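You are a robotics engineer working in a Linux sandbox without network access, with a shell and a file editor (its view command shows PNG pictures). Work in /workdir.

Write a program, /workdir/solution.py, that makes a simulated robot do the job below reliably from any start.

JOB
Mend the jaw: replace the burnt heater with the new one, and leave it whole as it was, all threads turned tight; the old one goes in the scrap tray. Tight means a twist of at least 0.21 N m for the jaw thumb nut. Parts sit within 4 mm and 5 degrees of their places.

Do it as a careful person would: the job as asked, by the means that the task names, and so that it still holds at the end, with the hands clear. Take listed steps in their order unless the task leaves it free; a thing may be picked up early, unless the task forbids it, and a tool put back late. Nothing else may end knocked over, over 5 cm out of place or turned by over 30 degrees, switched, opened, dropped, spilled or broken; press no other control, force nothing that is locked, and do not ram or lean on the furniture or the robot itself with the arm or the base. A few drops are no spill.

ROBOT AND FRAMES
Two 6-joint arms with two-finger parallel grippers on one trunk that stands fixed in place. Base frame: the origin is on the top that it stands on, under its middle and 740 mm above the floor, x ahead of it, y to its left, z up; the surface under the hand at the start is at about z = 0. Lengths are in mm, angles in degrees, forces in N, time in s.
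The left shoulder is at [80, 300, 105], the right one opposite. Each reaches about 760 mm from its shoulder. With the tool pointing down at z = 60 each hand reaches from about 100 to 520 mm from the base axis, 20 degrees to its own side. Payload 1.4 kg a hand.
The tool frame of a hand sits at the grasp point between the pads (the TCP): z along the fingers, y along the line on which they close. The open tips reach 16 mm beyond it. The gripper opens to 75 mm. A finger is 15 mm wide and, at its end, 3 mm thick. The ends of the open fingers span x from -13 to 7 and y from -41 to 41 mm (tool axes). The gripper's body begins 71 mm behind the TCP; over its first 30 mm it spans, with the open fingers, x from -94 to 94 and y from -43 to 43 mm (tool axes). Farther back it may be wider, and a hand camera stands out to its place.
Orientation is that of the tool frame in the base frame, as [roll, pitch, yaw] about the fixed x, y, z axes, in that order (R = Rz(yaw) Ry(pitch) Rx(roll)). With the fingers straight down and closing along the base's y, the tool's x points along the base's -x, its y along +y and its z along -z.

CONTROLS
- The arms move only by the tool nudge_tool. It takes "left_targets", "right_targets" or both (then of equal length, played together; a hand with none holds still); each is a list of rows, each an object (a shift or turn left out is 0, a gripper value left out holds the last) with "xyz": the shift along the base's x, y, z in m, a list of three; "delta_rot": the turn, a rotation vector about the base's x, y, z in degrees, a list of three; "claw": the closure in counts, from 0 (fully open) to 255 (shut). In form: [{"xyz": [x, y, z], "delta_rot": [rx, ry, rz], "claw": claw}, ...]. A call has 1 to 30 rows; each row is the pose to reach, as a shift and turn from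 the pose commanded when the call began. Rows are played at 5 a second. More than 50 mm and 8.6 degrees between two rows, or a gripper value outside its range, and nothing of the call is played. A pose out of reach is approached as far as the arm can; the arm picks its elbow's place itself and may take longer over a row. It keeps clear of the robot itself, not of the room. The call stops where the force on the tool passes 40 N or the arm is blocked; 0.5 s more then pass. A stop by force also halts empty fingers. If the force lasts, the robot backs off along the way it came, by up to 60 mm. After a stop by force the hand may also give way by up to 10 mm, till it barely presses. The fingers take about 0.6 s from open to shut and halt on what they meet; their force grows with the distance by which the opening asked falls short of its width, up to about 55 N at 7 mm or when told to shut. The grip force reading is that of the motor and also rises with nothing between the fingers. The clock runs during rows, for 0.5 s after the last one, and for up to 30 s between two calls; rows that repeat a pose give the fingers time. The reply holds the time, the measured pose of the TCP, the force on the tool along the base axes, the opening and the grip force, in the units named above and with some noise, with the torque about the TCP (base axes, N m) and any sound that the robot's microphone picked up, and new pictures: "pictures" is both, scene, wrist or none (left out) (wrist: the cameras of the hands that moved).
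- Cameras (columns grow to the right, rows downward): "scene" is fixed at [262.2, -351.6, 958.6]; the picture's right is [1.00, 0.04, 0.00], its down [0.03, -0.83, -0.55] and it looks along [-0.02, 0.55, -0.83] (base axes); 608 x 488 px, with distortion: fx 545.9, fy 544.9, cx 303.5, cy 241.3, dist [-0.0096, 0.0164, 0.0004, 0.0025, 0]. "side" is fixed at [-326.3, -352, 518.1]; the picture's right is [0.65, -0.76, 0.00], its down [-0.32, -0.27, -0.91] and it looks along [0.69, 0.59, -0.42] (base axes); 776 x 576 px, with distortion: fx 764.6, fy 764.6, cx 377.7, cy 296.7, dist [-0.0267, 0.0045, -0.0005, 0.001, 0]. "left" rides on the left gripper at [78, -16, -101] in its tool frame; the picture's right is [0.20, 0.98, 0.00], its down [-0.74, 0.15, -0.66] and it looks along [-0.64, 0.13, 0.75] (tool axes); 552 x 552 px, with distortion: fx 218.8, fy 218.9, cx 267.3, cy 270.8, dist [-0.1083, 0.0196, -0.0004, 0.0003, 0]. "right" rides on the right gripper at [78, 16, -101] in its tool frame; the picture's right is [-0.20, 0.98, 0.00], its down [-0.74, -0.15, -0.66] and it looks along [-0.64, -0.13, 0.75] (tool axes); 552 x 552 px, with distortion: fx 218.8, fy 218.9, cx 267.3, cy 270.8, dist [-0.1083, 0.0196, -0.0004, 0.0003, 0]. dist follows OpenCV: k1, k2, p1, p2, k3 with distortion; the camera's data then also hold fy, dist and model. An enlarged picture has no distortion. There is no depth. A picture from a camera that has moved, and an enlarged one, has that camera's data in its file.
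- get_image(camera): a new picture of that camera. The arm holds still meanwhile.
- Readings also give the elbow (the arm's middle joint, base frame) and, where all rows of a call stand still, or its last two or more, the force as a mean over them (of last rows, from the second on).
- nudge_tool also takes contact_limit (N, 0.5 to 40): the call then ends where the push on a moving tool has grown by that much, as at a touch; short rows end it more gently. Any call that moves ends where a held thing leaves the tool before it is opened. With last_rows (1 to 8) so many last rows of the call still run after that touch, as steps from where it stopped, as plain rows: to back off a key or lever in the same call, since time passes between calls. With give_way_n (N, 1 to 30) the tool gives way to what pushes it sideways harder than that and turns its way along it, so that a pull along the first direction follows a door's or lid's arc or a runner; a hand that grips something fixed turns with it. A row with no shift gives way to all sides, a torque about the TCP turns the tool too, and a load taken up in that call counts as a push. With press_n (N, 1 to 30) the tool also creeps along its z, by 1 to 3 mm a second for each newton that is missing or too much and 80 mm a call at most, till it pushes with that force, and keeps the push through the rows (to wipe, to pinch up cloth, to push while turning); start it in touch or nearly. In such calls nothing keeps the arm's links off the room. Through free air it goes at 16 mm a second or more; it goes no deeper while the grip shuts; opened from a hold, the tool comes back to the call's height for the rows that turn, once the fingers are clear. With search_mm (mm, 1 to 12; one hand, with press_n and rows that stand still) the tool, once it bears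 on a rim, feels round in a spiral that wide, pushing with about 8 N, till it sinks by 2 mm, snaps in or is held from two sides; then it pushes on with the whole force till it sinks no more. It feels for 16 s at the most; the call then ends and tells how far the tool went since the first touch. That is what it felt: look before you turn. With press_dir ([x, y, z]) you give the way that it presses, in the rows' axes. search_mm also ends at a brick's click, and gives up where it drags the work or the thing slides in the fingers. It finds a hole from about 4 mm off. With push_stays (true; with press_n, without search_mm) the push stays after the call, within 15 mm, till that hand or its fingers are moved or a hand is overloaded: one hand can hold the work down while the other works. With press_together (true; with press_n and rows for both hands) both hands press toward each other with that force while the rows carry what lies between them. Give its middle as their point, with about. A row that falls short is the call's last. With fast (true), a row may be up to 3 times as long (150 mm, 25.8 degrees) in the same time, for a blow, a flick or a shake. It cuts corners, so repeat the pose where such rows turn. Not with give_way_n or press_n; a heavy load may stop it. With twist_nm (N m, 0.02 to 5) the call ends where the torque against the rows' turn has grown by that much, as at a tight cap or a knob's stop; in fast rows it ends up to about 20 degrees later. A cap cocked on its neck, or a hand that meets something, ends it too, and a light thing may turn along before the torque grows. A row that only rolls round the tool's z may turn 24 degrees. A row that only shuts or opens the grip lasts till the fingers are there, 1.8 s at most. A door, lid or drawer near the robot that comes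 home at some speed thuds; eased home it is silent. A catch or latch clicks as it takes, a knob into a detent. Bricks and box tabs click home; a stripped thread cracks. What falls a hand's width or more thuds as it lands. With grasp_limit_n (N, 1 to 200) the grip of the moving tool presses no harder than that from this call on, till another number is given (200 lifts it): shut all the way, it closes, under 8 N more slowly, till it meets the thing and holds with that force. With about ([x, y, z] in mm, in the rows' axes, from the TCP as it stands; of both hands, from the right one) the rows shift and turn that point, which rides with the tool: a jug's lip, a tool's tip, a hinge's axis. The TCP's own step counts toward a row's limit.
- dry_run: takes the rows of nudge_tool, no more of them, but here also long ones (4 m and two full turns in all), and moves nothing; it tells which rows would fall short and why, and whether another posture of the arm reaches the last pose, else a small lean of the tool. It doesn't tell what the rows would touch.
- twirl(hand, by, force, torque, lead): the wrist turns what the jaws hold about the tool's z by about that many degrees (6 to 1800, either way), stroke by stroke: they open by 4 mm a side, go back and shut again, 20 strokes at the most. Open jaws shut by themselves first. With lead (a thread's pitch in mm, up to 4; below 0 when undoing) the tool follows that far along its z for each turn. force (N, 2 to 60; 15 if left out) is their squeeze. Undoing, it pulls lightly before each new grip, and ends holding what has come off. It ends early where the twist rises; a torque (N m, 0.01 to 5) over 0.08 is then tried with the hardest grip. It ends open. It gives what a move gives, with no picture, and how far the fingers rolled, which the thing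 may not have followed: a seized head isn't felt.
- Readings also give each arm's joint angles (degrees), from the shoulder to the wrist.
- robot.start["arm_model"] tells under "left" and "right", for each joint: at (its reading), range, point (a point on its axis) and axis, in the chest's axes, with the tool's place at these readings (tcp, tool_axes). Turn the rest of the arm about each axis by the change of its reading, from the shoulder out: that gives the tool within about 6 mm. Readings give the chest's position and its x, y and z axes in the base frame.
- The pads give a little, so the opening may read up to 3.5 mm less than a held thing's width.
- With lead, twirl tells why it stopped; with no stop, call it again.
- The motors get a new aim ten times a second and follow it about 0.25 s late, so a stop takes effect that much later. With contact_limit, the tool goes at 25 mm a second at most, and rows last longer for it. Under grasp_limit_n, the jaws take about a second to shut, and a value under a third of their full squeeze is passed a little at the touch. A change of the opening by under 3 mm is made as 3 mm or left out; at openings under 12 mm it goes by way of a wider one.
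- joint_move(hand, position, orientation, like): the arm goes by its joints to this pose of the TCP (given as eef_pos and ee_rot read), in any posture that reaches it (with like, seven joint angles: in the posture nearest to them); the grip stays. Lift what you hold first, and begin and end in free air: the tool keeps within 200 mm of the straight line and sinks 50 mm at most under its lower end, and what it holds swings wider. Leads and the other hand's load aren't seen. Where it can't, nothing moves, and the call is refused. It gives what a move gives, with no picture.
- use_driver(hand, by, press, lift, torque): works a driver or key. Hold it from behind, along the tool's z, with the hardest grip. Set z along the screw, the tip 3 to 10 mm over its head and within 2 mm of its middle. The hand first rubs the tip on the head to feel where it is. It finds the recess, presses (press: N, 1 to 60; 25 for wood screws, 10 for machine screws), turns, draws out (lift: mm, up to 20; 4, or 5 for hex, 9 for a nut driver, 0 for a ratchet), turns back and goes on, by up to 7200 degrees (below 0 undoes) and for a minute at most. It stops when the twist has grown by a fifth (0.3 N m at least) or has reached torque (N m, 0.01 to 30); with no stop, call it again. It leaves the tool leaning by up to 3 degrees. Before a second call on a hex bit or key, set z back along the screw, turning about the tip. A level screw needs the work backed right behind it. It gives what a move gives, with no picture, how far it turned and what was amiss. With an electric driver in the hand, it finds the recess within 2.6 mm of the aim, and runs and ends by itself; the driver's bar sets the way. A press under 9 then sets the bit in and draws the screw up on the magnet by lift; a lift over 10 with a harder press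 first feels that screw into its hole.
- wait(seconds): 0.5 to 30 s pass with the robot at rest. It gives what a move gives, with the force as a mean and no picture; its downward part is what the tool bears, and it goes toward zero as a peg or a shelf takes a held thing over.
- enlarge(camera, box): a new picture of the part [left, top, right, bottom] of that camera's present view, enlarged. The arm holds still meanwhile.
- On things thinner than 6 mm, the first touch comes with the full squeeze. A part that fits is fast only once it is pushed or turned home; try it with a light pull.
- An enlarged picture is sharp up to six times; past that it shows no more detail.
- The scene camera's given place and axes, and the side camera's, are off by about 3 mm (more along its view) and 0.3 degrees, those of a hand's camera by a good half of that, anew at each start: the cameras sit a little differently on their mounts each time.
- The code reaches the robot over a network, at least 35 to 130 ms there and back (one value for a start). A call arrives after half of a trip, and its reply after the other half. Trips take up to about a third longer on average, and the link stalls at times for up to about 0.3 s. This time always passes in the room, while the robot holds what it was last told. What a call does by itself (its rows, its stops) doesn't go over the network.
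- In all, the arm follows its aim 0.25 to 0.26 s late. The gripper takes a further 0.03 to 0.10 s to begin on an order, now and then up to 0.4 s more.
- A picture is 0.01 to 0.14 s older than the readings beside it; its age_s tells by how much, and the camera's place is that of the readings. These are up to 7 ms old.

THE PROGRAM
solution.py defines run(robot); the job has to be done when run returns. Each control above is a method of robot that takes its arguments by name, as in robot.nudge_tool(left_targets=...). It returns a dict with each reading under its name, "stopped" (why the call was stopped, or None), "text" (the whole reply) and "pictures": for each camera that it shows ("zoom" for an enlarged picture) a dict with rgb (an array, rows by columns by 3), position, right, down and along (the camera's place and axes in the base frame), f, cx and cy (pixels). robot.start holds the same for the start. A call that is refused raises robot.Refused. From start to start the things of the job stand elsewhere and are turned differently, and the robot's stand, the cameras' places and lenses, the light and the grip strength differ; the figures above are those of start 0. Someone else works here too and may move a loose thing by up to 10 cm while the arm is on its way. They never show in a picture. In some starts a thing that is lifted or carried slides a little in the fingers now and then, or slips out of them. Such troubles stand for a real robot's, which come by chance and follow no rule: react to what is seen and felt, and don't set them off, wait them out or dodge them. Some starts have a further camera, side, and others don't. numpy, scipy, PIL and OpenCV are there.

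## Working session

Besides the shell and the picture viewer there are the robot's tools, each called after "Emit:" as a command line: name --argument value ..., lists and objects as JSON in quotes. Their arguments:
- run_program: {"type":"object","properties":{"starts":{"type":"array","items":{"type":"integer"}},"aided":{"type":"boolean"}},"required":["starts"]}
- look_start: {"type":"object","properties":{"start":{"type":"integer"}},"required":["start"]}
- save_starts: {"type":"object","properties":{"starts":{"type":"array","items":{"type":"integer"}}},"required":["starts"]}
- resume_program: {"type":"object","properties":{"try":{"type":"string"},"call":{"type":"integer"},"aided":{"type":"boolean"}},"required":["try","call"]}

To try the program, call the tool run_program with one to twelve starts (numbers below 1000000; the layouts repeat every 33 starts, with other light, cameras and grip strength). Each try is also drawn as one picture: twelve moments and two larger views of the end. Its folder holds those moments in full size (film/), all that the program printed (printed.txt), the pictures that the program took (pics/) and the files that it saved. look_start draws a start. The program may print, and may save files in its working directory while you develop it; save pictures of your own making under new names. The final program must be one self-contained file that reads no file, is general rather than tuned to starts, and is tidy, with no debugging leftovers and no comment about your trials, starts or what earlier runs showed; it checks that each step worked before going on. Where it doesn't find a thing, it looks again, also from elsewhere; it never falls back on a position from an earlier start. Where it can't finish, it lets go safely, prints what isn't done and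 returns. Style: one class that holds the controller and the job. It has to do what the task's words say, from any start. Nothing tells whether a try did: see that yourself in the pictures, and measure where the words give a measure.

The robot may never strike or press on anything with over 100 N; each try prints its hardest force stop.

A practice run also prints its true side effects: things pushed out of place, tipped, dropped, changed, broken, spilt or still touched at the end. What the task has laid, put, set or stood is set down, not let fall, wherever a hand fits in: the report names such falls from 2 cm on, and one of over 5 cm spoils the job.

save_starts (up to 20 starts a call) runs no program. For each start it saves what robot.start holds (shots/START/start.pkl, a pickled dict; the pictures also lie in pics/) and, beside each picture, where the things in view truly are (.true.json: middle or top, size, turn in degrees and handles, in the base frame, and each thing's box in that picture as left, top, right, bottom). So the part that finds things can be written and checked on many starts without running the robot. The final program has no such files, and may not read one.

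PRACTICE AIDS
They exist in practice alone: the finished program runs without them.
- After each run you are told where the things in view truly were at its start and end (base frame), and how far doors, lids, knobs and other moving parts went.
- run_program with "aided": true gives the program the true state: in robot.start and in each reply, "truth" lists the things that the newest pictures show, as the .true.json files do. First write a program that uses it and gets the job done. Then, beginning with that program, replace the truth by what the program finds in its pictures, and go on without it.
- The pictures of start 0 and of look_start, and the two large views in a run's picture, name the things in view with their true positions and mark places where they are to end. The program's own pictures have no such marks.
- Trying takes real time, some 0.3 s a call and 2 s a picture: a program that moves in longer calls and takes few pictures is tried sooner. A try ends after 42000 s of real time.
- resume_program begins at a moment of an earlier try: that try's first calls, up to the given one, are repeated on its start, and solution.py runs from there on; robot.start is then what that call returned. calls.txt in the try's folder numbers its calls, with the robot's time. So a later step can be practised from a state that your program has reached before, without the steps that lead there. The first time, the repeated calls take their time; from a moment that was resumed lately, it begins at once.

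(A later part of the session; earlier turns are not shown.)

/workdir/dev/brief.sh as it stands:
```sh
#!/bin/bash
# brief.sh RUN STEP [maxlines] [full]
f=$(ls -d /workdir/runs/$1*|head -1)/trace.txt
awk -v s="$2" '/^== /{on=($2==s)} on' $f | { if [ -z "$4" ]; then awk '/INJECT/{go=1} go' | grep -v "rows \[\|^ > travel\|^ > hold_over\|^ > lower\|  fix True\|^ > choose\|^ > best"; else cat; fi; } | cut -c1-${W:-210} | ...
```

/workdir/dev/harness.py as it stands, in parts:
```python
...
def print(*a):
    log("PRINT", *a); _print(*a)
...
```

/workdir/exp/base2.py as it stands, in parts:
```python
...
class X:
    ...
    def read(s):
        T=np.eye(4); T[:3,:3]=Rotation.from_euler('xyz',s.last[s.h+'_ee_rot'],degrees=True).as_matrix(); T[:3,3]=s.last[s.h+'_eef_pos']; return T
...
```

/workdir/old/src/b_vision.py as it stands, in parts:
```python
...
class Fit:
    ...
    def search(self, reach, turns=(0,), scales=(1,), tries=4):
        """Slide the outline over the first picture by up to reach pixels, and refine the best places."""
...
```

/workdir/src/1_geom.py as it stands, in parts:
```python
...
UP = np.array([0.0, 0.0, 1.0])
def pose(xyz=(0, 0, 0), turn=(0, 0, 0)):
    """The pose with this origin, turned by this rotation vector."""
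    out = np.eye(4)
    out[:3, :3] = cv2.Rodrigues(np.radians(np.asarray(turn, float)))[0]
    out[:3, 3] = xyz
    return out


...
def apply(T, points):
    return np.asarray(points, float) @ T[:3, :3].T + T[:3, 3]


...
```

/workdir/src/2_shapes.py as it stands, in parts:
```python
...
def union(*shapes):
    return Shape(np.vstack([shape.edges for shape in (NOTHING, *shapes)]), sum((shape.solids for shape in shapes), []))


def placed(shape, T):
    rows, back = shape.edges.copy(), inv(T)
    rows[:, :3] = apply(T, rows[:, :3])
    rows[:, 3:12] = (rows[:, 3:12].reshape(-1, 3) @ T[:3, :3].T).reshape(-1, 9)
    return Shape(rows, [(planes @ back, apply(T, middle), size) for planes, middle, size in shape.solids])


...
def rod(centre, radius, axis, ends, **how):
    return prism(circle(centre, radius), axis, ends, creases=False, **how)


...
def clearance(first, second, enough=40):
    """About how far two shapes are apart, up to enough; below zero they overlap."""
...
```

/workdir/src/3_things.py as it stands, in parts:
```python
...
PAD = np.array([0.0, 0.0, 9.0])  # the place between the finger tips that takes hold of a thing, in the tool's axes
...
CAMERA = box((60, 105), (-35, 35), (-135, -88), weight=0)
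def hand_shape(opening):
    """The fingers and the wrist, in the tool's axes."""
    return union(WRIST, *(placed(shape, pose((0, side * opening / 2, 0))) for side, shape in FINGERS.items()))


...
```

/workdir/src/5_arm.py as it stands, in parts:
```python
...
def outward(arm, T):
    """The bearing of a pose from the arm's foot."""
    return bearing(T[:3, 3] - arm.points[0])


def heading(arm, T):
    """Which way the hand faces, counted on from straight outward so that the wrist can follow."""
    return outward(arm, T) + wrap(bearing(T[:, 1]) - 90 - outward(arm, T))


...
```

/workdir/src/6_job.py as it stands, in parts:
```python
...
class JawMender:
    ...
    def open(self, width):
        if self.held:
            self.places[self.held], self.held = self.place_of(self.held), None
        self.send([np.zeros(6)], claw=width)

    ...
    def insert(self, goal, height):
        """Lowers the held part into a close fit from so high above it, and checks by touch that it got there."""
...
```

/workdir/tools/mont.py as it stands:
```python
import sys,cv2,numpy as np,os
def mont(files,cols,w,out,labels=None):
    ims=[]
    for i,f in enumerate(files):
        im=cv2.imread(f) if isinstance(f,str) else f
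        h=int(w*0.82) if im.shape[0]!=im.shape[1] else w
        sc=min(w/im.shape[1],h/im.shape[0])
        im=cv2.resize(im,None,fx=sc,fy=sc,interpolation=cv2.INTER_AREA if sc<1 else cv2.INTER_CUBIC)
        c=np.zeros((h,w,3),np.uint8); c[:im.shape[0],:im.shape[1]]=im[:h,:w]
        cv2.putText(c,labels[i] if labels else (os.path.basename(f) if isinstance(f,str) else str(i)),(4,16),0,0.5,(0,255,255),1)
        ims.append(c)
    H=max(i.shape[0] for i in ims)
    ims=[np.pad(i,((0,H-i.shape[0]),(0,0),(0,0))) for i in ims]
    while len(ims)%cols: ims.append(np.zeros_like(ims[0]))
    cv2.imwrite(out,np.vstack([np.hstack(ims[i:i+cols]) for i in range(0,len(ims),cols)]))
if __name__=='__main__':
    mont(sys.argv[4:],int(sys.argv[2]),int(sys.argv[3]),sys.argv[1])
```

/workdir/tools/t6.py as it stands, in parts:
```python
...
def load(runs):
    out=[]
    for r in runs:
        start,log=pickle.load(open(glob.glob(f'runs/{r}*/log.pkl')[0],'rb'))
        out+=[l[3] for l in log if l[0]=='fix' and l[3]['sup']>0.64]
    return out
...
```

View /workdir/view/m1.png

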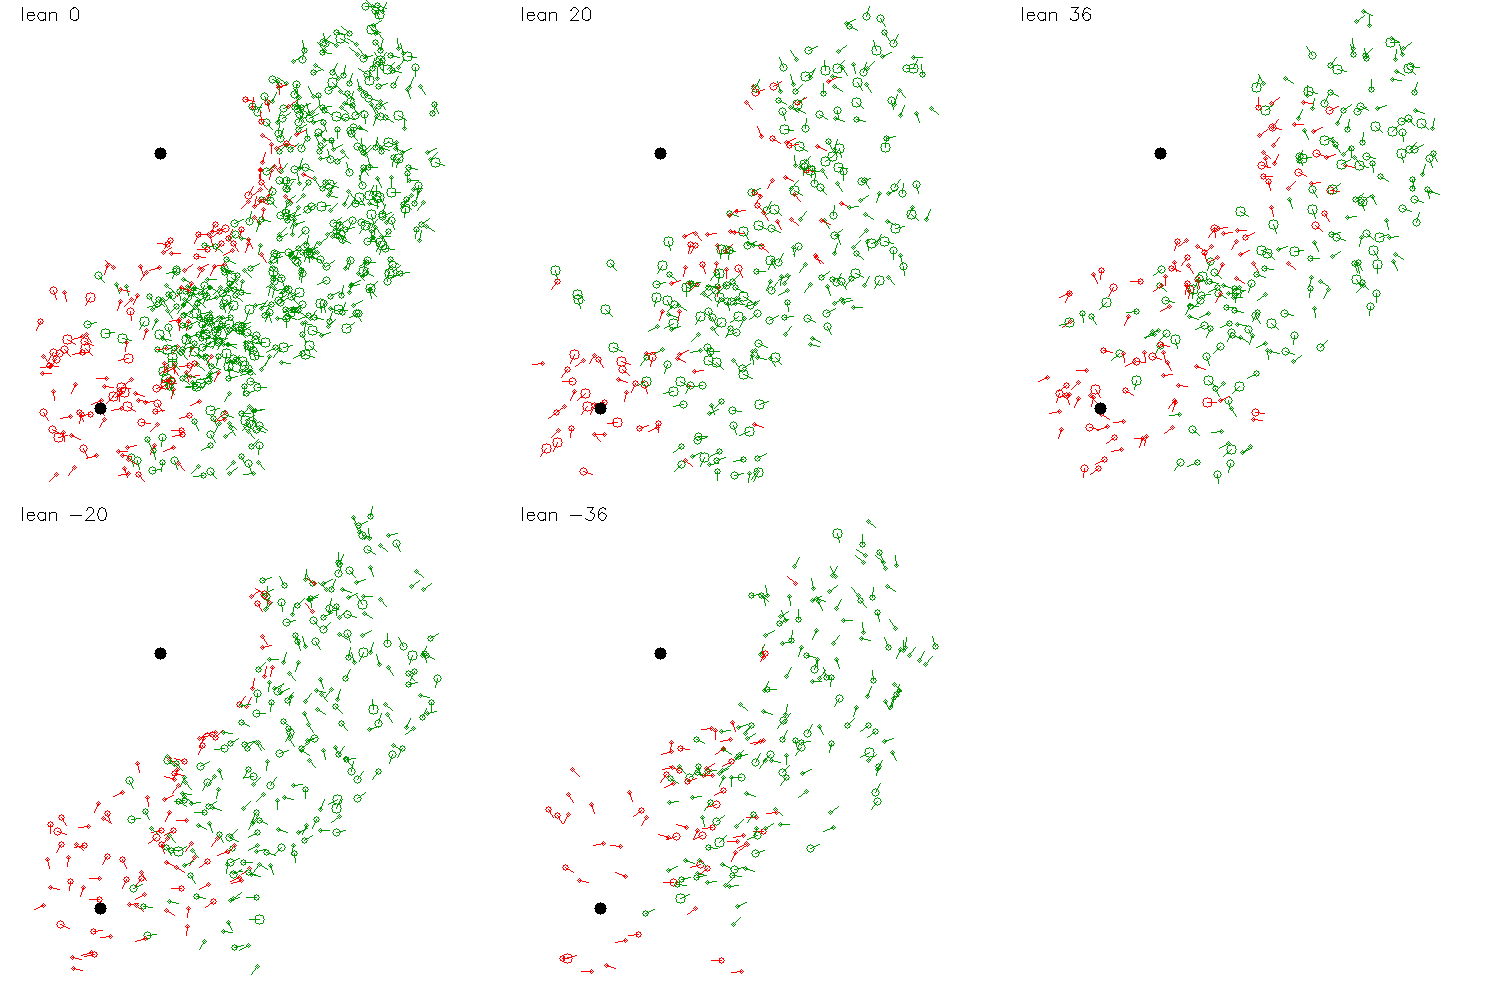

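```bash
cd /workdir/dev && cat > t_dry2.py <<'E'
from lib import *
arm,out=pickle.load(open('/workdir/runs/030_start0/dry.pkl','rb'))
D=[(T,'body' in t) for T,t in out if 'every' in t or ('body' in t and 'no clear' in t)]
body=union(hand_shape(75),CAMERA)
foot=rod((60,300),50,2,(0,140),weight=0); base=rod((0,0),52,2,(0,90),weight=0); mast=placed(rod((0,0),22,2,(0,500),weight=0),pose(75*UP,(0,-19.3,0)))
C=np.array([[clearance(placed(body,T),s,80) for s in (foot,base,mast)] for T,b in D]); B=np.array([b for T,b in D])
pickle.dump((D,C,B),open('/tmp/dry2.pkl','wb'))
for k,n in enumerate(('foot','base','mast')):
    o=np.delete(C,k,1).min(1)>35 if k==0 else (C[:,0]>35)&(C.argmin(1)==k)
    print(n,[(lo,int(B[m].sum()),int(m.sum())) for lo in range(-40,81,10) for m in [o&(C[:,k]>=lo)&(C[:,k]<lo+10)]])
for (T,b),c in zip(D,C):
    if b and c.min()>30: print(apply(T,PAD).round(),'yaw',round(heading(arm,T)-outward(arm,T)),'z',T[:3,2],c.round())
E
python3 t_dry2.py | head -70
```

```text
foot [(-40, 16, 16), (-30, 23, 25), (-20, 34, 38), (-10, 39, 50), (0, 29, 47), (10, 24, 128), (20, 14, 105), (30, 5, 104), (40, 0, 79), (50, 0, 129), (60, 0, 73), (70, 0, 46), (80, 0, 508)]
base [(-40, 44, 44), (-30, 43, 44), (-20, 24, 29), (-10, 18, 39), (0, 1, 34), (10, 1, 45), (20, 0, 40), (30, 0, 45), (40, 0, 25), (50, 0, 36), (60, 0, 12), (70, 0, 11), (80, 0, 0)]
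mast [(-40, 9, 9), (-30, 24, 25), (-20, 46, 48), (-10, 16, 24), (0, 5, 18), (10, 0, 14), (20, 0, 22), (30, 0, 19), (40, 0, 18), (50, 0, 17), (60, 0, 2), (70, 0, 2), (80, 0, 0)]
[215. 381.  15.] yaw 119 z [ 0.29 -0.18 -0.94] [32. 80. 80.]
[ 64. 128.  15.] yaw 109 z [-0.32 -0.13 -0.94] [36. 43. 36.]
[ 69. 120.  15.] yaw -62 z [-0.5  -0.31 -0.81] [35. 43. 61.]
[ 75. 159.  60.] yaw 70 z [-0.33  0.08 -0.94] [32. 62. 80.]
[ 87. 148.  60.] yaw 94 z [-0.57 -0.16 -0.81] [33. 72. 80.]
```

```bash
cd /workdir/dev && W=260 ./brief.sh 028_start0 4 30; echo; echo; W=230 ./brief.sh 028_start39 4 50;  echo; echo; W=230 ./brief.sh 028_start3/ 4 0; W=230 ./brief.sh 028_start3 4 45
```

```text
INJECT burnt heater 49 of 54
    way z [75 75 91 94 94 94 90 90 91 93 96 96 96 96 90 76 76 71 71 71 71 71 71 71 72 72 72]
PRINT the burnt heater slipped from the fingers
 > recover burnt heater 1
 > seek burnt heater 1
 > find burnt heater 320
    way z [159 159 159 159 159]
  fix False  change [0. 0. 0. 0. 0. 0.]
   picture left 378
    TRUTH ew heater [246. -17.  26.] y90 t90; clamp bar [  -2. -165.   15.] y-90 t0; thumb nut [-85. -81.  12.] y143 t72; thumb nut [ 76. -65.  15.] y127 t0; nt heater [-244.   -4.   24.] y-72 t80; crap tray [-271.  -10.   18.] y2 t0;
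    scan 0.87 J[-530.  134.    7.] yaw -27 slant 0 fit# 158 1.6s
     cand False fit 159 sup 0.77 len 18 like 1.00 shows 0.03 J[-550.  143.    7.] yaw 150 slant 0
    scan 0.86 J[-579.   36.    7.] yaw -21 slant 0 fit# 160 3.5s
     cand False fit 161 sup 0.75 len 21 like 1.00 shows 0.02 J[-587.   40.    7.] yaw -20 slant 0
    scan 0.74 J[-554.   30.    7.] yaw 159 slant 0 fit# 162 5.3s
     cand False fit 163 sup 0.70 len 28 like 1.00 shows 0.03 J[-586.   39.    7.] yaw 162 slant 0
    scan 0.73 J[-494.  113.    7.] yaw -33 slant 0 fit# 164 7.4s
     cand False fit 165 sup 0.64 len 84 like 1.00 shows 0.17 J[-525.  142.    7.] yaw 140 slant 0
   picture scene 387
    TRUTH ew heater [246. -17.  26.] y90 t90; clamp bar [  -2. -165.   15.] y-90 t0; thumb nut [-85. -81.  12.] y143 t72; thumb nut [ 76. -65.  15.] y127 t0; nt heater [-244.   -4.   24.] y-72 t80; crap tray [-271.  -10.   18.] y2 t0;
    scan 1.00 J[-514.  -99.    7.] yaw 147 slant 0 fit# 166 2.0s
    scan 0.98 J[-558. -145.    7.] yaw -81 slant 0 fit# 168 3.3s
    scan 0.94 J[-578. -101.    7.] yaw 39 slant 0 fit# 170 4.1s
     cand False fit 171 sup 0.67 len 9 like 1.00 shows 0.01 J[-583. -111.    7.] yaw 37 slant 0
    scan 0.89 J[-471. -130.    7.] yaw 69 slant 0 fit# 172 5.0s
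     cand False fit 173 sup 0.66 len 28 like 1.00 shows 0.07 J[-452. -134.    7.] yaw -129 slant 0
   picture side 392
    TRUTH ew heater [246. -17.  26.] y90 t90; clamp bar [  -2. -165.   15.] y-90 t0; thumb nut [-85. -81.  12.] y143 t72; thumb nut [ 76. -65.  15.] y127 t0; nt heater [-244.   -4.   24.] y-72 t80; crap tray [-271.  -10.   18.] y2 t0;
    scan 0.86 J[-241. -287.    7.] yaw 57 slant 0 fit# 174 2.0s
    scan 0.84 J[-181.   11.   10.] yaw 105 slant 0 fit# 176 3.8s


INJECT burnt heater 49 of 54
    way z [76 83 93 93 93 93 87 77 89 95 98 98 98 96 78 78 76 71 71 71 71 71 71 71 73 73 73]
PRINT the burnt heater slipped from the fingers
 > recover burnt heater 1
 > seek burnt heater 1
 > find burnt heater 320
    way z [159 159 159 159 159 159]
  fix False  change [0. 0. 0. 0. 0. 0.]
   picture left 389
    scan 0.86 J[-538.   48.    7.] yaw -27 slant 0 fit# 164 1.1s
    scan 0.83 J[-477.  131.    7.] yaw -39 slant 0 fit# 166 2.9s
    scan 0.82 J[-517.  199.    7.] yaw -69 slant 0 fit# 168 4.9s
    scan 0.82 J[-521.  166.    7.] yaw 147 slant 0 fit# 170 6.3s
     cand False fit 171 sup 0.84 len 12 like 1.00 shows 0.02 J[-527.  165.    7.] yaw 144 slant 0
   picture scene 398
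    scan 0.95 J[-116. -283.    7.] yaw 135 slant 0 fit# 172 1.7s
    scan 0.86 J[-147. -292.    7.] yaw -51 slant 0 fit# 174 3.2s
    scan 0.86 J[-149.    3.   25.] yaw -63 slant 12 fit# 176 4.3s
    scan 0.86 J[ -76. -263.   22.] yaw -87 slant 0 fit# 180 5.8s
   picture side 403
    scan 0.92 J[ -54. -227.   22.] yaw 15 slant 0 fit# 184 1.4s
    scan 0.88 J[  2. -18.  45.] yaw 81 slant 0 fit# 188 3.1s
    scan 0.86 J[-45. -28.  79.] yaw -93 slant 0 fit# 192 5.1s
    scan 0.85 J[ -51. -198.    7.] yaw -93 slant 0 fit# 196 7.2s
     cand False fit 197 sup 0.60 len 94 like 0.00 shows 0.43 J[ -50. -199.    7.] yaw -90 slant 0
    way z [160 160 160 160 160 160 160 160 160 159]
  fix False  change [0. 0. 0. 0. 0. 0.]
   picture left 411
    scan 1.00 J[-443. -288.    7.] yaw -39 slant 0 fit# 198 2.4s
    scan 0.95 J[-420. -258.    7.] yaw -57 slant 0 fit# 200 4.3s
    scan 0.89 J[-433. -209.    7.] yaw 21 slant 0 fit# 202 6.0s
    scan 0.89 J[-401. -213.    7.] yaw 105 slant 0 fit# 204 7.5s
   picture scene 420
    scan 0.95 J[ -99. -289.    7.] yaw -51 slant 0 fit# 206 2.1s
    scan 0.91 J[-162. -295.    7.] yaw 141 slant 0 fit# 208 3.3s
    scan 0.86 J[-149.    3.   25.] yaw -63 slant 12 fit# 210 4.4s
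    scan 0.84 J[ -73. -260.   22.] yaw -87 slant 0 fit# 214 5.9s
   picture side 425
    scan 0.93 J[ -51. -215.    7.] yaw -93 slant 0 fit# 218 2.1s
     cand False fit 219 sup 0.62 len 91 like 0.00 shows 0.41 J[ -50. -202.    7.] yaw -90 slant 0
    scan 0.87 J[ -4. -18.  45.] yaw 81 slant 0 fit# 220 3.6s
    scan 0.86 J[ -80. -223.   22.] yaw 27 slant 0 fit# 224 5.2s
    scan 0.83 J[-75. -16.  56.] yaw -105 slant 0 fit# 228 7.5s
    way z [160 160 160 160 160 160 160 160 160 160 160 160 160 160 160 159]
   picture left 435
    scan 0.92 J[-375.  350.    7.] yaw 39 slant 0 fit# 233 1.2s
    scan 0.90 J[-365.  312.    7.] yaw 57 slant 0 fit# 235 2.8s
    scan 0.87 J[-351.  204.    7.] yaw -99 slant 0 fit# 237 4.0s
     cand False fit 238 sup 0.73 len 5 like 1.00 shows 0.00 J[-348.  207.    7.] yaw -98 slant 0
    scan 0.85 J[-379.  234.    7.] yaw -51 slant 0 fit# 239 5.3s


INJECT burnt heater 22 of 54
    way z [78 82 93 93 93 92 92 91 91 95 97 97 97 97 78 78 78 73 73 73 73 73 73 73 74 74 74]
PRINT the burnt heater slipped from the fingers
 > recover burnt heater 1
 > seek burnt heater 1
 > find burnt heater 320
    way z [159 159 159 159 159 159 159 159 159 159]
   picture right 503
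    TRUTH ew heater [269. -13.  26.] y90 t90; clamp bar [  21. -186.   15.] y-90 t0; thumb nut [ -83. -183.   12.] y27 t72; thumb nut [ 82. -84.  12.] y49 t72; nt heater [-127.   93.    8.] y-77 t89; crap tray [-278.   -6.   18.] 
    scan 0.96 J[-231.  340.    7.] yaw 39 slant 0 fit# 441 0.6s
    scan 0.94 J[-245.  292.    7.] yaw 159 slant 0 fit# 443 2.2s
    scan 0.87 J[-230.  251.    7.] yaw 153 slant 0 fit# 445 3.5s
    scan 0.85 J[-190.  216.    7.] yaw -99 slant 0 fit# 447 4.7s
   picture scene 512
    TRUTH ew heater [269. -13.  26.] y90 t90; clamp bar [  21. -186.   15.] y-90 t0; thumb nut [ -83. -183.   12.] y27 t72; thumb nut [ 82. -84.  12.] y49 t72; nt heater [-127.   93.    8.] y-77 t89; crap tray [-278.   -6.   18.] 
    scan 0.95 J[-294. -196.    7.] yaw -111 slant 0 fit# 449 0.6s
    scan 0.89 J[-364. -216.    7.] yaw -39 slant 0 fit# 451 1.8s
    scan 0.85 J[-240.   52.    7.] yaw 3 slant 0 fit# 453 2.4s
    scan 0.83 J[-84. 141.   7.] yaw 165 slant 0 fit# 455 3.0s
   picture side 517
    TRUTH ew heater [269. -13.  26.] y90 t90; clamp bar [  21. -186.   15.] y-90 t0; thumb nut [ -83. -183.   12.] y27 t72; thumb nut [ 82. -84.  12.] y49 t72; nt heater [-127.   93.    8.] y-77 t89; crap tray [-278.   -6.   18.] 
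    scan 0.99 J[-393.  178.    7.] yaw 9 slant 0 fit# 457 0.7s
    scan 0.97 J[-358.  176.    7.] yaw 81 slant 0 fit# 459 2.0s
    scan 0.88 J[-529.  -69.    7.] yaw -141 slant 0 fit# 461 3.0s
    scan 0.83 J[-190. -269.    7.] yaw 15 slant 0 fit# 463 4.2s
    way z [159 159 159 159 159 159 159 159]
   picture right 526
    TRUTH ew heater [269. -13.  26.] y90 t90; clamp bar [  21. -186.   15.] y-90 t0; thumb nut [ -83. -183.   12.] y27 t72; thumb nut [ 82. -84.  12.] y49 t72; nt heater [-127.   93.    8.] y-77 t89; crap tray [-278.   -6.   18.] 
    scan 1.00 J[-359.  219.    7.] yaw 51 slant 0 fit# 466 0.8s
    scan 0.96 J[-472.   14.    7.] yaw 69 slant 0 fit# 468 2.3s
    scan 0.94 J[-326.  201.    7.] yaw 81 slant 0 fit# 470 3.7s
    scan 0.87 J[-339.  150.    7.] yaw -177 slant 0 fit# 472 5.0s
   picture scene 535
    TRUTH ew heater [269. -13.  26.] y90 t90; clamp bar [  21. -186.   15.] y-90 t0; thumb nut [ -83. -183.   12.] y27 t72; thumb nut [ 82. -84.  12.] y49 t72; nt heater [-127.   93.    8.] y-77 t89; crap tray [-278.   -6.   18.] 
    scan 0.99 J[-368. -214.    7.] yaw 141 slant 0 fit# 474 1.2s
    scan 0.90 J[-301. -203.    7.] yaw 75 slant 0 fit# 476 2.3s
     cand False fit 477 sup 0.59 len 6 like 1.00 shows 0.01 J[-306. -222.    7.] yaw -104 slant 0
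    scan 0.86 J[-272. -196.    7.] yaw -117 slant 0 fit# 478 3.1s
     cand False fit 479 sup 0.68 len 9 like 1.00 shows 0.01 J[-275. -200.    7.] yaw -121 slant 0
    scan 0.86 J[-279. -134.   55.] yaw -27 slant 36 fit# 480 4.1s
     cand False fit 481 sup 0.46 len 59 like 1.00 shows 0.15 J[-286.  -99.   66.] yaw 153 slant 36
   picture side 540
    TRUTH ew heater [269. -13.  26.] y90 t90; clamp bar [  21. -186.   15.] y-90 t0; thumb nut [ -83. -183.   12.] y27 t72; thumb nut [ 82. -84.  12.] y49 t72; nt heater [-127.   93.    8.] y-77 t89; crap tray [-278.   -6.   18.] 
    scan 0.90 J[-368.  159.    7.] yaw 141 slant 0 fit# 484 0.7s
     cand False fit 485 sup 0.48 len 11 like 1.00 shows 0.02 J[-375.  154.    7.] yaw 146 slant 0awk: fatal: cannot open file `/workdir/runs/028_start3/calls.txt/trace.txt' for reading: Not a directory
```

```bash
cd /workdir/dev && W=230 ./brief.sh 028_start7 1 70; echo; W=260 ./brief.sh 028_start33 4 24
```

```text
INJECT first nut 24 of 31
    way z [113 113 113 104 104 104 104 104  89  67  58  50  50  50  50]
PRINT the first nut slipped from the fingers
 > recover first nut 1
 > seek first nut 1
 > find first nut 320
    way z [159 159 159 159 159 159 159 159 159 159 159]
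   picture right 202
    TRUTH ew heater [248. -14.  26.] y90 t90; clamp bar [ 2.  2. 65.] y-0 t0; thumb nut [-43. -18.  79.] y-0 t0; thumb nut [   3. -348.   14.] y88 t90; nt heater [27.  2. 50.] y101 t90; crap tray [-268.   -7.   18.] y2 t0;
    scan 0.73 J[-77.  32.  22.] yaw 45 slant 0 fit# 104 0.3s
    scan 0.49 J[-88.  49.  16.] yaw 75 slant 0 fit# 138 2.4s
     cand False fit 154 sup 0.83 len 10 like 1.00 shows 0.02 J[-84.  52.  12.] yaw 74 slant 73
    scan 0.48 J[-54.  -8.  79.] yaw 81 slant 0 fit# 155 4.9s
    scan 0.43 J[175.  45.  16.] yaw 111 slant 0 fit# 189 8.9s
     cand False fit 205 sup 0.70 len 20 like 1.00 shows 0.03 J[188.  69.  12.] yaw -89 slant 73
   picture scene 211
    TRUTH ew heater [248. -14.  26.] y90 t90; clamp bar [ 2.  2. 65.] y-0 t0; thumb nut [-43. -18.  79.] y-0 t0; thumb nut [   3. -348.   14.] y88 t90; nt heater [27.  2. 50.] y101 t90; crap tray [-268.   -7.   18.] y2 t0;
    scan 0.74 J[  10. -350.   16.] yaw 147 slant 0 fit# 206 0.3s
    scan 0.41 J[-57. -28.  79.] yaw 69 slant 0 fit# 223 2.9s
     cand False fit 256 sup 0.56 len 15 like 1.00 shows 0.04 J[-47. -16.  12.] yaw 79 slant 73
    scan 0.39 J[257.  48.  16.] yaw 117 slant 0 fit# 257 8.3s
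     cand False fit 273 sup 0.72 len 24 like 1.00 shows 0.07 J[250.  38.  12.] yaw -131 slant 73
    scan 0.36 J[ -13. -350.   16.] yaw 93 slant 0 fit# 274 11.6s
     cand False fit 290 sup 0.55 len 65 like 1.00 shows 0.31 J[   6. -348.   12.] yaw -3 slant 73
   picture side 216
    TRUTH ew heater [248. -14.  26.] y90 t90; clamp bar [ 2.  2. 65.] y-0 t0; thumb nut [-43. -18.  79.] y-0 t0; thumb nut [   3. -348.   14.] y88 t90; nt heater [27.  2. 50.] y101 t90; crap tray [-268.   -7.   18.] y2 t0;
    scan 0.77 J[-94. -81.  16.] yaw 57 slant 0 fit# 291 0.6s
     cand False fit 307 sup 0.75 len 33 like 1.00 shows 0.12 J[-89. -72.  16.] yaw 59 slant 0
    scan 0.75 J[-34. -11.  79.] yaw 75 slant 0 fit# 308 3.8s
    scan 0.74 J[-51. -33.  54.] yaw 75 slant 0 fit# 342 8.2s
     cand False fit 358 sup 0.77 len 33 like 1.00 shows 0.11 J[-60. -39.  55.] yaw 71 slant 2
    scan 0.71 J[-80. -62.  16.] yaw 75 slant 0 fit# 376 13.1s
     cand False fit 392 sup 0.74 len 34 like 1.00 shows 0.11 J[-89. -72.  16.] yaw 74 slant 0
    way z [161 161 161 161 161 161 161 161 159]
   picture right 225
    TRUTH ew heater [248. -14.  26.] y90 t90; clamp bar [ 2.  2. 65.] y-0 t0; thumb nut [-43. -18.  79.] y-0 t0; thumb nut [   3. -348.   14.] y88 t90; nt heater [27.  2. 50.] y101 t90; crap tray [-268.   -7.   18.] y2 t0;
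    scan 0.71 J[-113.   35.   16.] yaw 165 slant 0 fit# 394 0.8s
     cand False fit 410 sup 0.67 len 12 like 1.00 shows 0.05 J[-128.   54.   12.] yaw -146 slant 73
    scan 0.70 J[-71.  -2.  65.] yaw 57 slant 0 fit# 411 3.2s
     cand False fit 427 sup 0.89 len 20 like 1.00 shows 0.04 J[-76.   5.  61.] yaw -39 slant 72
    scan 0.63 J[-91.  29.  22.] yaw 129 slant 0 fit# 445 6.6s
    scan 0.63 J[-130.   46.   16.] yaw -177 slant 0 fit# 479 9.1s
     cand False fit 495 sup 0.94 len 10 like 1.00 shows 0.01 J[-123.   47.   12.] yaw 157 slant 73
   picture scene 234
    TRUTH ew heater [248. -14.  26.] y90 t90; clamp bar [ 2.  2. 65.] y-0 t0; thumb nut [-43. -18.  79.] y-0 t0; thumb nut [   3. -348.   14.] y88 t90; nt heater [27.  2. 50.] y101 t90; crap tray [-268.   -7.   18.] y2 t0;
    scan 0.74 J[  10. -350.   16.] yaw 147 slant 0 fit# 496 0.3s
     cand False fit 512 sup 0.52 len 54 like 1.00 shows 0.18 J[   7. -339.   12.] yaw -88 slant 73
    scan 0.41 J[-57. -28.  79.] yaw 69 slant 0 fit# 513 2.9s
     cand False fit 546 sup 0.59 len 20 like 1.00 shows 0.06 J[-59. -15.  12.] yaw 88 slant 73
    scan 0.38 J[ -13. -350.   16.] yaw 93 slant 0 fit# 547 9.0s
     cand False fit 563 sup 0.56 len 66 like 1.00 shows 0.31 J[   6. -348.   12.] yaw -4 slant 73
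    scan 0.36 J[181.  74.  16.] yaw 69 slant 0 fit# 564 13.0s
     cand False fit 580 sup 0.62 len 29 like 1.00 shows 0.13 J[192.  92.  12.] yaw -89 slant 73
   picture side 239
    TRUTH ew heater [248. -14.  26.] y90 t90; clamp bar [ 2.  2. 65.] y-0 t0; thumb nut [-43. -18.  79.] y-0 t0; thumb nut [   3. -348.   14.] y88 t90; nt heater [27.  2. 50.] y101 t90; crap tray [-268.   -7.   18.] y2 t0;
    scan 0.78 J[-94. -81.  16.] yaw 57 slant 0 fit# 581 0.3s
     cand False fit 597 sup 0.74 len 33 like 1.00 shows 0.12 J[-89. -72.  16.] yaw 58 slant 0
    scan 0.75 J[-34. -11.  79.] yaw 75 slant 0 fit# 598 4.0s
    scan 0.74 J[-51. -33.  54.] yaw 75 slant 0 fit# 632 8.4s
     cand False fit 648 sup 0.76 len 33 like 1.00 shows 0.11 J[-61. -39.  54.] yaw 72 slant 3
    scan 0.71 J[-80. -62.  16.] yaw 75 slant 0 fit# 666 12.5s
     cand False fit 682 sup 0.73 len 30 like 1.00 shows 0.09 J[-102.  -87.   12.] yaw 49 slant 73
    way z [159 159 159 159 159 159 159 159 159 159 159 159 159 159 159]
   picture right 248
    TRUTH ew heater [248. -14.  26.] y90 t90; clamp bar [ 2.  2. 65.] y-0 t0; thumb nut [-43. -18.  79.] y-0 t0; thumb nut [   3. -348.   14.] y88 t90; nt heater [27.  2. 50.] y101 t90; crap tray [-268.   -7.   18.] y2 t0;
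    scan 0.85 J[  10. -333.   16.] yaw 147 slant 0 fit# 684 0.4s
    scan 0.51 J[  10. -311.   16.] yaw 111 slant 0 fit# 701 4.6s
    scan 0.46 J[ 174. -192.   16.] yaw 75 slant 0 fit# 718 10.0s
     cand False fit 734 sup 0.63 len 23 like 1.00 shows 0.06 J[ 198. -210.   12.] yaw 145 slant 73
    scan 0.46 J[248. -96.  16.] yaw 165 slant 0 fit# 735 14.9s

INJECT burnt heater 23 of 54
    way z [77 77 90 92 92 92 90 91 93 97 97 97 97 97 78 78 78 71 71 71 71 71 71 71 74 74 74]
PRINT the burnt heater slipped from the fingers
 > recover burnt heater 1
 > seek burnt heater 1
 > find burnt heater 320
    way z [159 159 159 159 159 159 159]
   picture left 461
    TRUTH ew heater [255. -16.  26.] y90 t90; clamp bar [   9. -166.   15.] y-90 t0; thumb nut [-81. -90.  15.] y146 t0; thumb nut [ 97. -88.  15.] y129 t0; nt heater [-126.  111.    8.] y109 t89; crap tray [-262.  -11.   18.] y2 t0;
    scan 0.98 J[-494.   85.    7.] yaw 99 slant 0 fit# 166 0.9s
     cand False fit 167 sup 0.84 len 7 like 1.00 shows 0.00 J[-506.   77.    7.] yaw -75 slant 0
    scan 0.92 J[-128.  106.    7.] yaw 3 slant 0 fit# 168 3.7s
     cand True fit 169 sup 0.67 len 294 like 0.87 shows 0.99 J[-133.  112.    7.] yaw 9 slant 0
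     rank 0.64
 < found J[-133.  112.    7.] yaw 9 slant 0
 > fetch burnt heater
 > pick burnt heater
PRINT the burnt heater lies where the hand cannot take it
 > recover burnt heater 2
 > seek burnt heater 2
 > find burnt heater 320
    way z [182 182 159]
   picture left 473
    TRUTH ew heater [255. -16.  26.] y90 t90; clamp bar [   9. -166.   15.] y-90 t0; thumb nut [-81. -90.  15.] y146 t0; thumb nut [ 97. -88.  15.] y129 t0; nt heater [-126.  111.    8.] y109 t89; crap tray [-262.  -11.   18.] y2 t0;
```

```bash
cd /workdir && python3 - <<'E'
import glob,re
for f in sorted(glob.glob('runs/02[48]*/trace.txt')):
    L=open(f).read().split('\n')
    for i,l in enumerate(L):
        if l.startswith('PRINT') and 'nut slipped' in l:
            prev=[x for x in L[max(0,i-3):i] if '-> #' in x]
            at=re.search(r'J\[(.*?)\]',prev[-1].split('->')[1])[1] if prev else ''
            tr=next((x for x in L[i:] if 'TRUTH' in x),'')
            nxt=next((x for x in L[i:] if x.startswith(' < found') or x.startswith('== ')),'')
            print(f.split('/')[1][:3]+'_'+f.split('/')[1][9:],l[10:-29],'| hand',' '.join(str(round(float(v))) for v in at.split()),'|',[x for x in re.findall(r'thumb nut (.*?);',tr) if '79.]' not in x],nxt[8:60])
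E
```

```text
024_0 first | hand 98 -70 48 | ['[ 130. -114.   15.] y-103 t180']  J[ 131. -111.    5.] yaw -44 slant 180
024_0 second | hand -116 -98 50 | ['[-114.  -96.   12.] y136 t72', '[ 130. -114.   15.] y-103 t180']  J[ 133. -110.   14.] yaw -136 slant 180
024_0 first | hand 30 -139 189 | ['[-135. -129.   12.] y143 t72', '[145. -50.  18.] y-115 t161']  J[-131. -126.   12.] yaw -123 slant 73
024_11 first | hand 80 -39 104 | ['[ 135. -120.   15.] y-57 t180']  J[ 135. -121.   13.] yaw -98 slant 180
024_11 second | hand -65 -43 106 | ['[-59. -86.  15.] y-132 t180', '[ 135. -120.   15.] y-57 t180']  J[ 136. -125.   14.] yaw -124 slant 179
024_11 first | hand 177 -177 40 | ['[-63. -57.  15.] y-135 t180', '[ 188. -195.   12.] y-129 t72']  J[ 187. -195.   11.] yaw 117 slant 72
024_11 second | hand -112 -119 37 | ['[-134. -110.   15.] y161 t180']  J[-132. -109.   13.] yaw -135 slant 180
024_5 first | hand 111 -90 50 | ['[ 43. -79.  15.] y61 t180']  J[-51. -18.  81.] yaw 8 slant 0
024_5 second | hand -116 -101 45 | ['[ -78. -166.   15.] y-57 t180', '[ 43. -79.  15.] y61 t180']  J[ 43. -81.  13.] yaw 78 slant 178
028_0 first | hand 80 -67 73 | ['[ 76. -65.  15.] y127 t0']  J[ 77. -63.  15.] yaw 135 slant 0
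028_0 second | hand -86 -83 49 | ['[-85. -81.  12.] y143 t72', '[ 76. -65.  15.] y127 t0']  J[-85. -81.  13.] yaw -125 slant 72
028_0 first | hand 69 -43 107 | ['[-85. -81.  12.] y143 t72', '[ 72. -56.  15.] y125 t0']  J[ 69. -58.  16.] yaw -163 slant 1
028_0 second | hand -94 -94 40 | ['[-102. -194.   12.] y26 t72']  J[-120. -117.   14.] yaw -24 slant 180
028_0 second | hand -123 -143 52 | ['[-114. -143.   12.] y54 t72']  J[-113. -143.   13.] yaw -27 slant 72
028_0 second | hand -160 -144 46 | ['[-172. -150.   15.] y154 t0']  J[-171. -151.   16.] yaw 134 slant 0
028_27 first | hand 97 -51 88 | ['[50. 18. 86.] y74 t0']  J[45. 20. 87.] yaw 114 slant 0
028_27 second | hand -70 -59 89 | ['[-102.  -92.   15.] y129 t180']  J[-108.  -88.   14.] yaw -113 slant 180
028_27 first | hand 83 -35 104 | ['[-102.  -92.   15.] y129 t180']  J[ 31. -79.  14.] yaw -132 slant 180
028_27 second | hand -110 -97 32 | ['[-102.  -92.   15.] y129 t180']  J[-106.  -90.   14.] yaw -16 slant 180
028_3 first | hand 85 -39 102 | ['[109. -13.  12.] y103 t72']  J[118. -16.  12.] yaw 15 slant 72
028_3 second | hand -57 -40 111 | ['[ -83. -183.   12.] y27 t72', '[ 82. -84.  12.] y49 t72']  J[ -75. -187.   12.] yaw -71 slant 73
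028_3 first | hand 79 -114 48 | ['[ -83. -183.   12.] y27 t72', '[  80. -122.   15.] y73 t0']  J[  89. -124.   15.] yaw 46 slant 0
028_3 second | hand -64 -185 40 | ['[ -94. -178.   12.] y108 t72']  J[ -85. -182.   12.] yaw -93 slant 72
028_33 second | hand -45 -23 116 | ['[-81. -90.  15.] y146 t0', '[ 97. -88.  15.] y129 t0'] sist take_off bar
028_33 first | hand 49 13 121 | ['[-81. -90.  15.] y146 t0']  J[52.  2. 80.] yaw -103 slant 1
028_33 second | hand -70 -59 75 | ['[-64. -65.  15.] y146 t0']  J[-73. -65.  16.] yaw 146 slant 0
028_36 first | hand 70 -45 106 | ['[  75. -216.   15.] y-105 t180']  J[  73. -214.   14.] yaw -106 slant 180
028_36 second | hand -73 -65 66 | ['[-121.  -98.   15.] y118 t180', '[  75. -216.   15.] y-105 t180']  J[-119.  -95.   14.] yaw -126 slant 180
028_36 first | hand 142 -200 36 | ['[-121.  -98.   15.] y118 t180', '[ 141. -225.   15.] y-90 t180']  J[ 140. -224.   12.] yaw -136 slant 179
028_39 first | hand 67 -47 101 | ['[-64. -69.  15.] y150 t0', '[ 195. -171.   15.] y-119 t180']  J[  81. -108.   14.] yaw -45 slant 180
028_39 second | hand -79 -75 49 | ['[-64. -69.  15.] y150 t0', '[ 195. -171.   15.] y-119 t180']  J[-77. -70.  16.] yaw -134 slant 0
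028_39 first | hand 180 -170 35 | ['[-64. -69.  15.] y150 t0', '[ 195. -171.   15.] y-119 t180']  J[ 182. -171.   15.] yaw -49 slant 180
028_39 second | hand -52 -30 116 | ['[  18. -136.   15.] y30 t180', '[ 195. -171.   15.] y-119 t180']  J[   4. -137.   13.] yaw -25 slant 179
028_6 first | hand 69 -40 103 | ['[-29. -88.  12.] y116 t72']  J[-29. -82.  12.] yaw 40 slant 73
028_6 second | hand -75 -84 51 | ['[-78. -93.  12.] y147 t72', '[-29. -88.  12.] y116 t72']  J[-80. -88.  13.] yaw -128 slant 72
028_7 first | hand 108 -74 51 | ['[   3. -348.   14.] y88 t90'] sist take_off second nut
028_7 second | hand -74 -66 67 | ['[-125.  -89.   15.] y93 t180', '[   3. -348.   14.] y88 t90']  J[-127.  -92.   14.] yaw -137 slant 180
028_7 second | hand -180 -190 44 | [] hdraw
```

```bash
cd /workdir/dev && W=200 ./brief.sh 028_start0 4 400 | grep -v "TRUTH\|cand False\|scan " | tail -22; python3 - <<'E'
import sys; sys.path.insert(0,'/workdir/tools')
import cv2
a=cv2.imread('/workdir/runs/028_start0/film.png'); b=cv2.imread('/workdir/runs/028_start39/film.png'); print(a.shape)
h=a.shape[0]; cv2.imwrite('/workdir/view/m1.png',cv2.vconcat([a[int(h*0.55):],b[int(b.shape[0]*0.55):]]) if a.shape[1]==b.shape[1] else a)
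E
```

```text
INJECT burnt heater 49 of 54
    way z [75 75 91 94 94 94 90 90 91 93 96 96 96 96 90 76 76 71 71 71 71 71 71 71 72 72 72]
PRINT the burnt heater slipped from the fingers
 > recover burnt heater 1
 > seek burnt heater 1
 > find burnt heater 320
    way z [159 159 159 159 159]
  fix False  change [0. 0. 0. 0. 0. 0.]
   picture left 378
   picture scene 387
   picture side 392
    way z [160 160 160 160 160 160 160 160 160 159]
  fix False  change [0. 0. 0. 0. 0. 0.]
   picture left 399
   picture scene 408
   picture side 413
    way z [159 159 159 159 159 159 159 159 159 159 159 159 159 159 159 159 159]
  fix False  change [0. 0. 0. 0. 0. 0.]
   picture left 421
     cand True fit 223 sup 0.61 len 229 like 0.87 shows 0.97 J[-238.    2.   15.] yaw 6 slant 2
     rank 0.57
 < found J[-238.    2.   15.] yaw 6 slant 2
(1000, 1280, 3)
```

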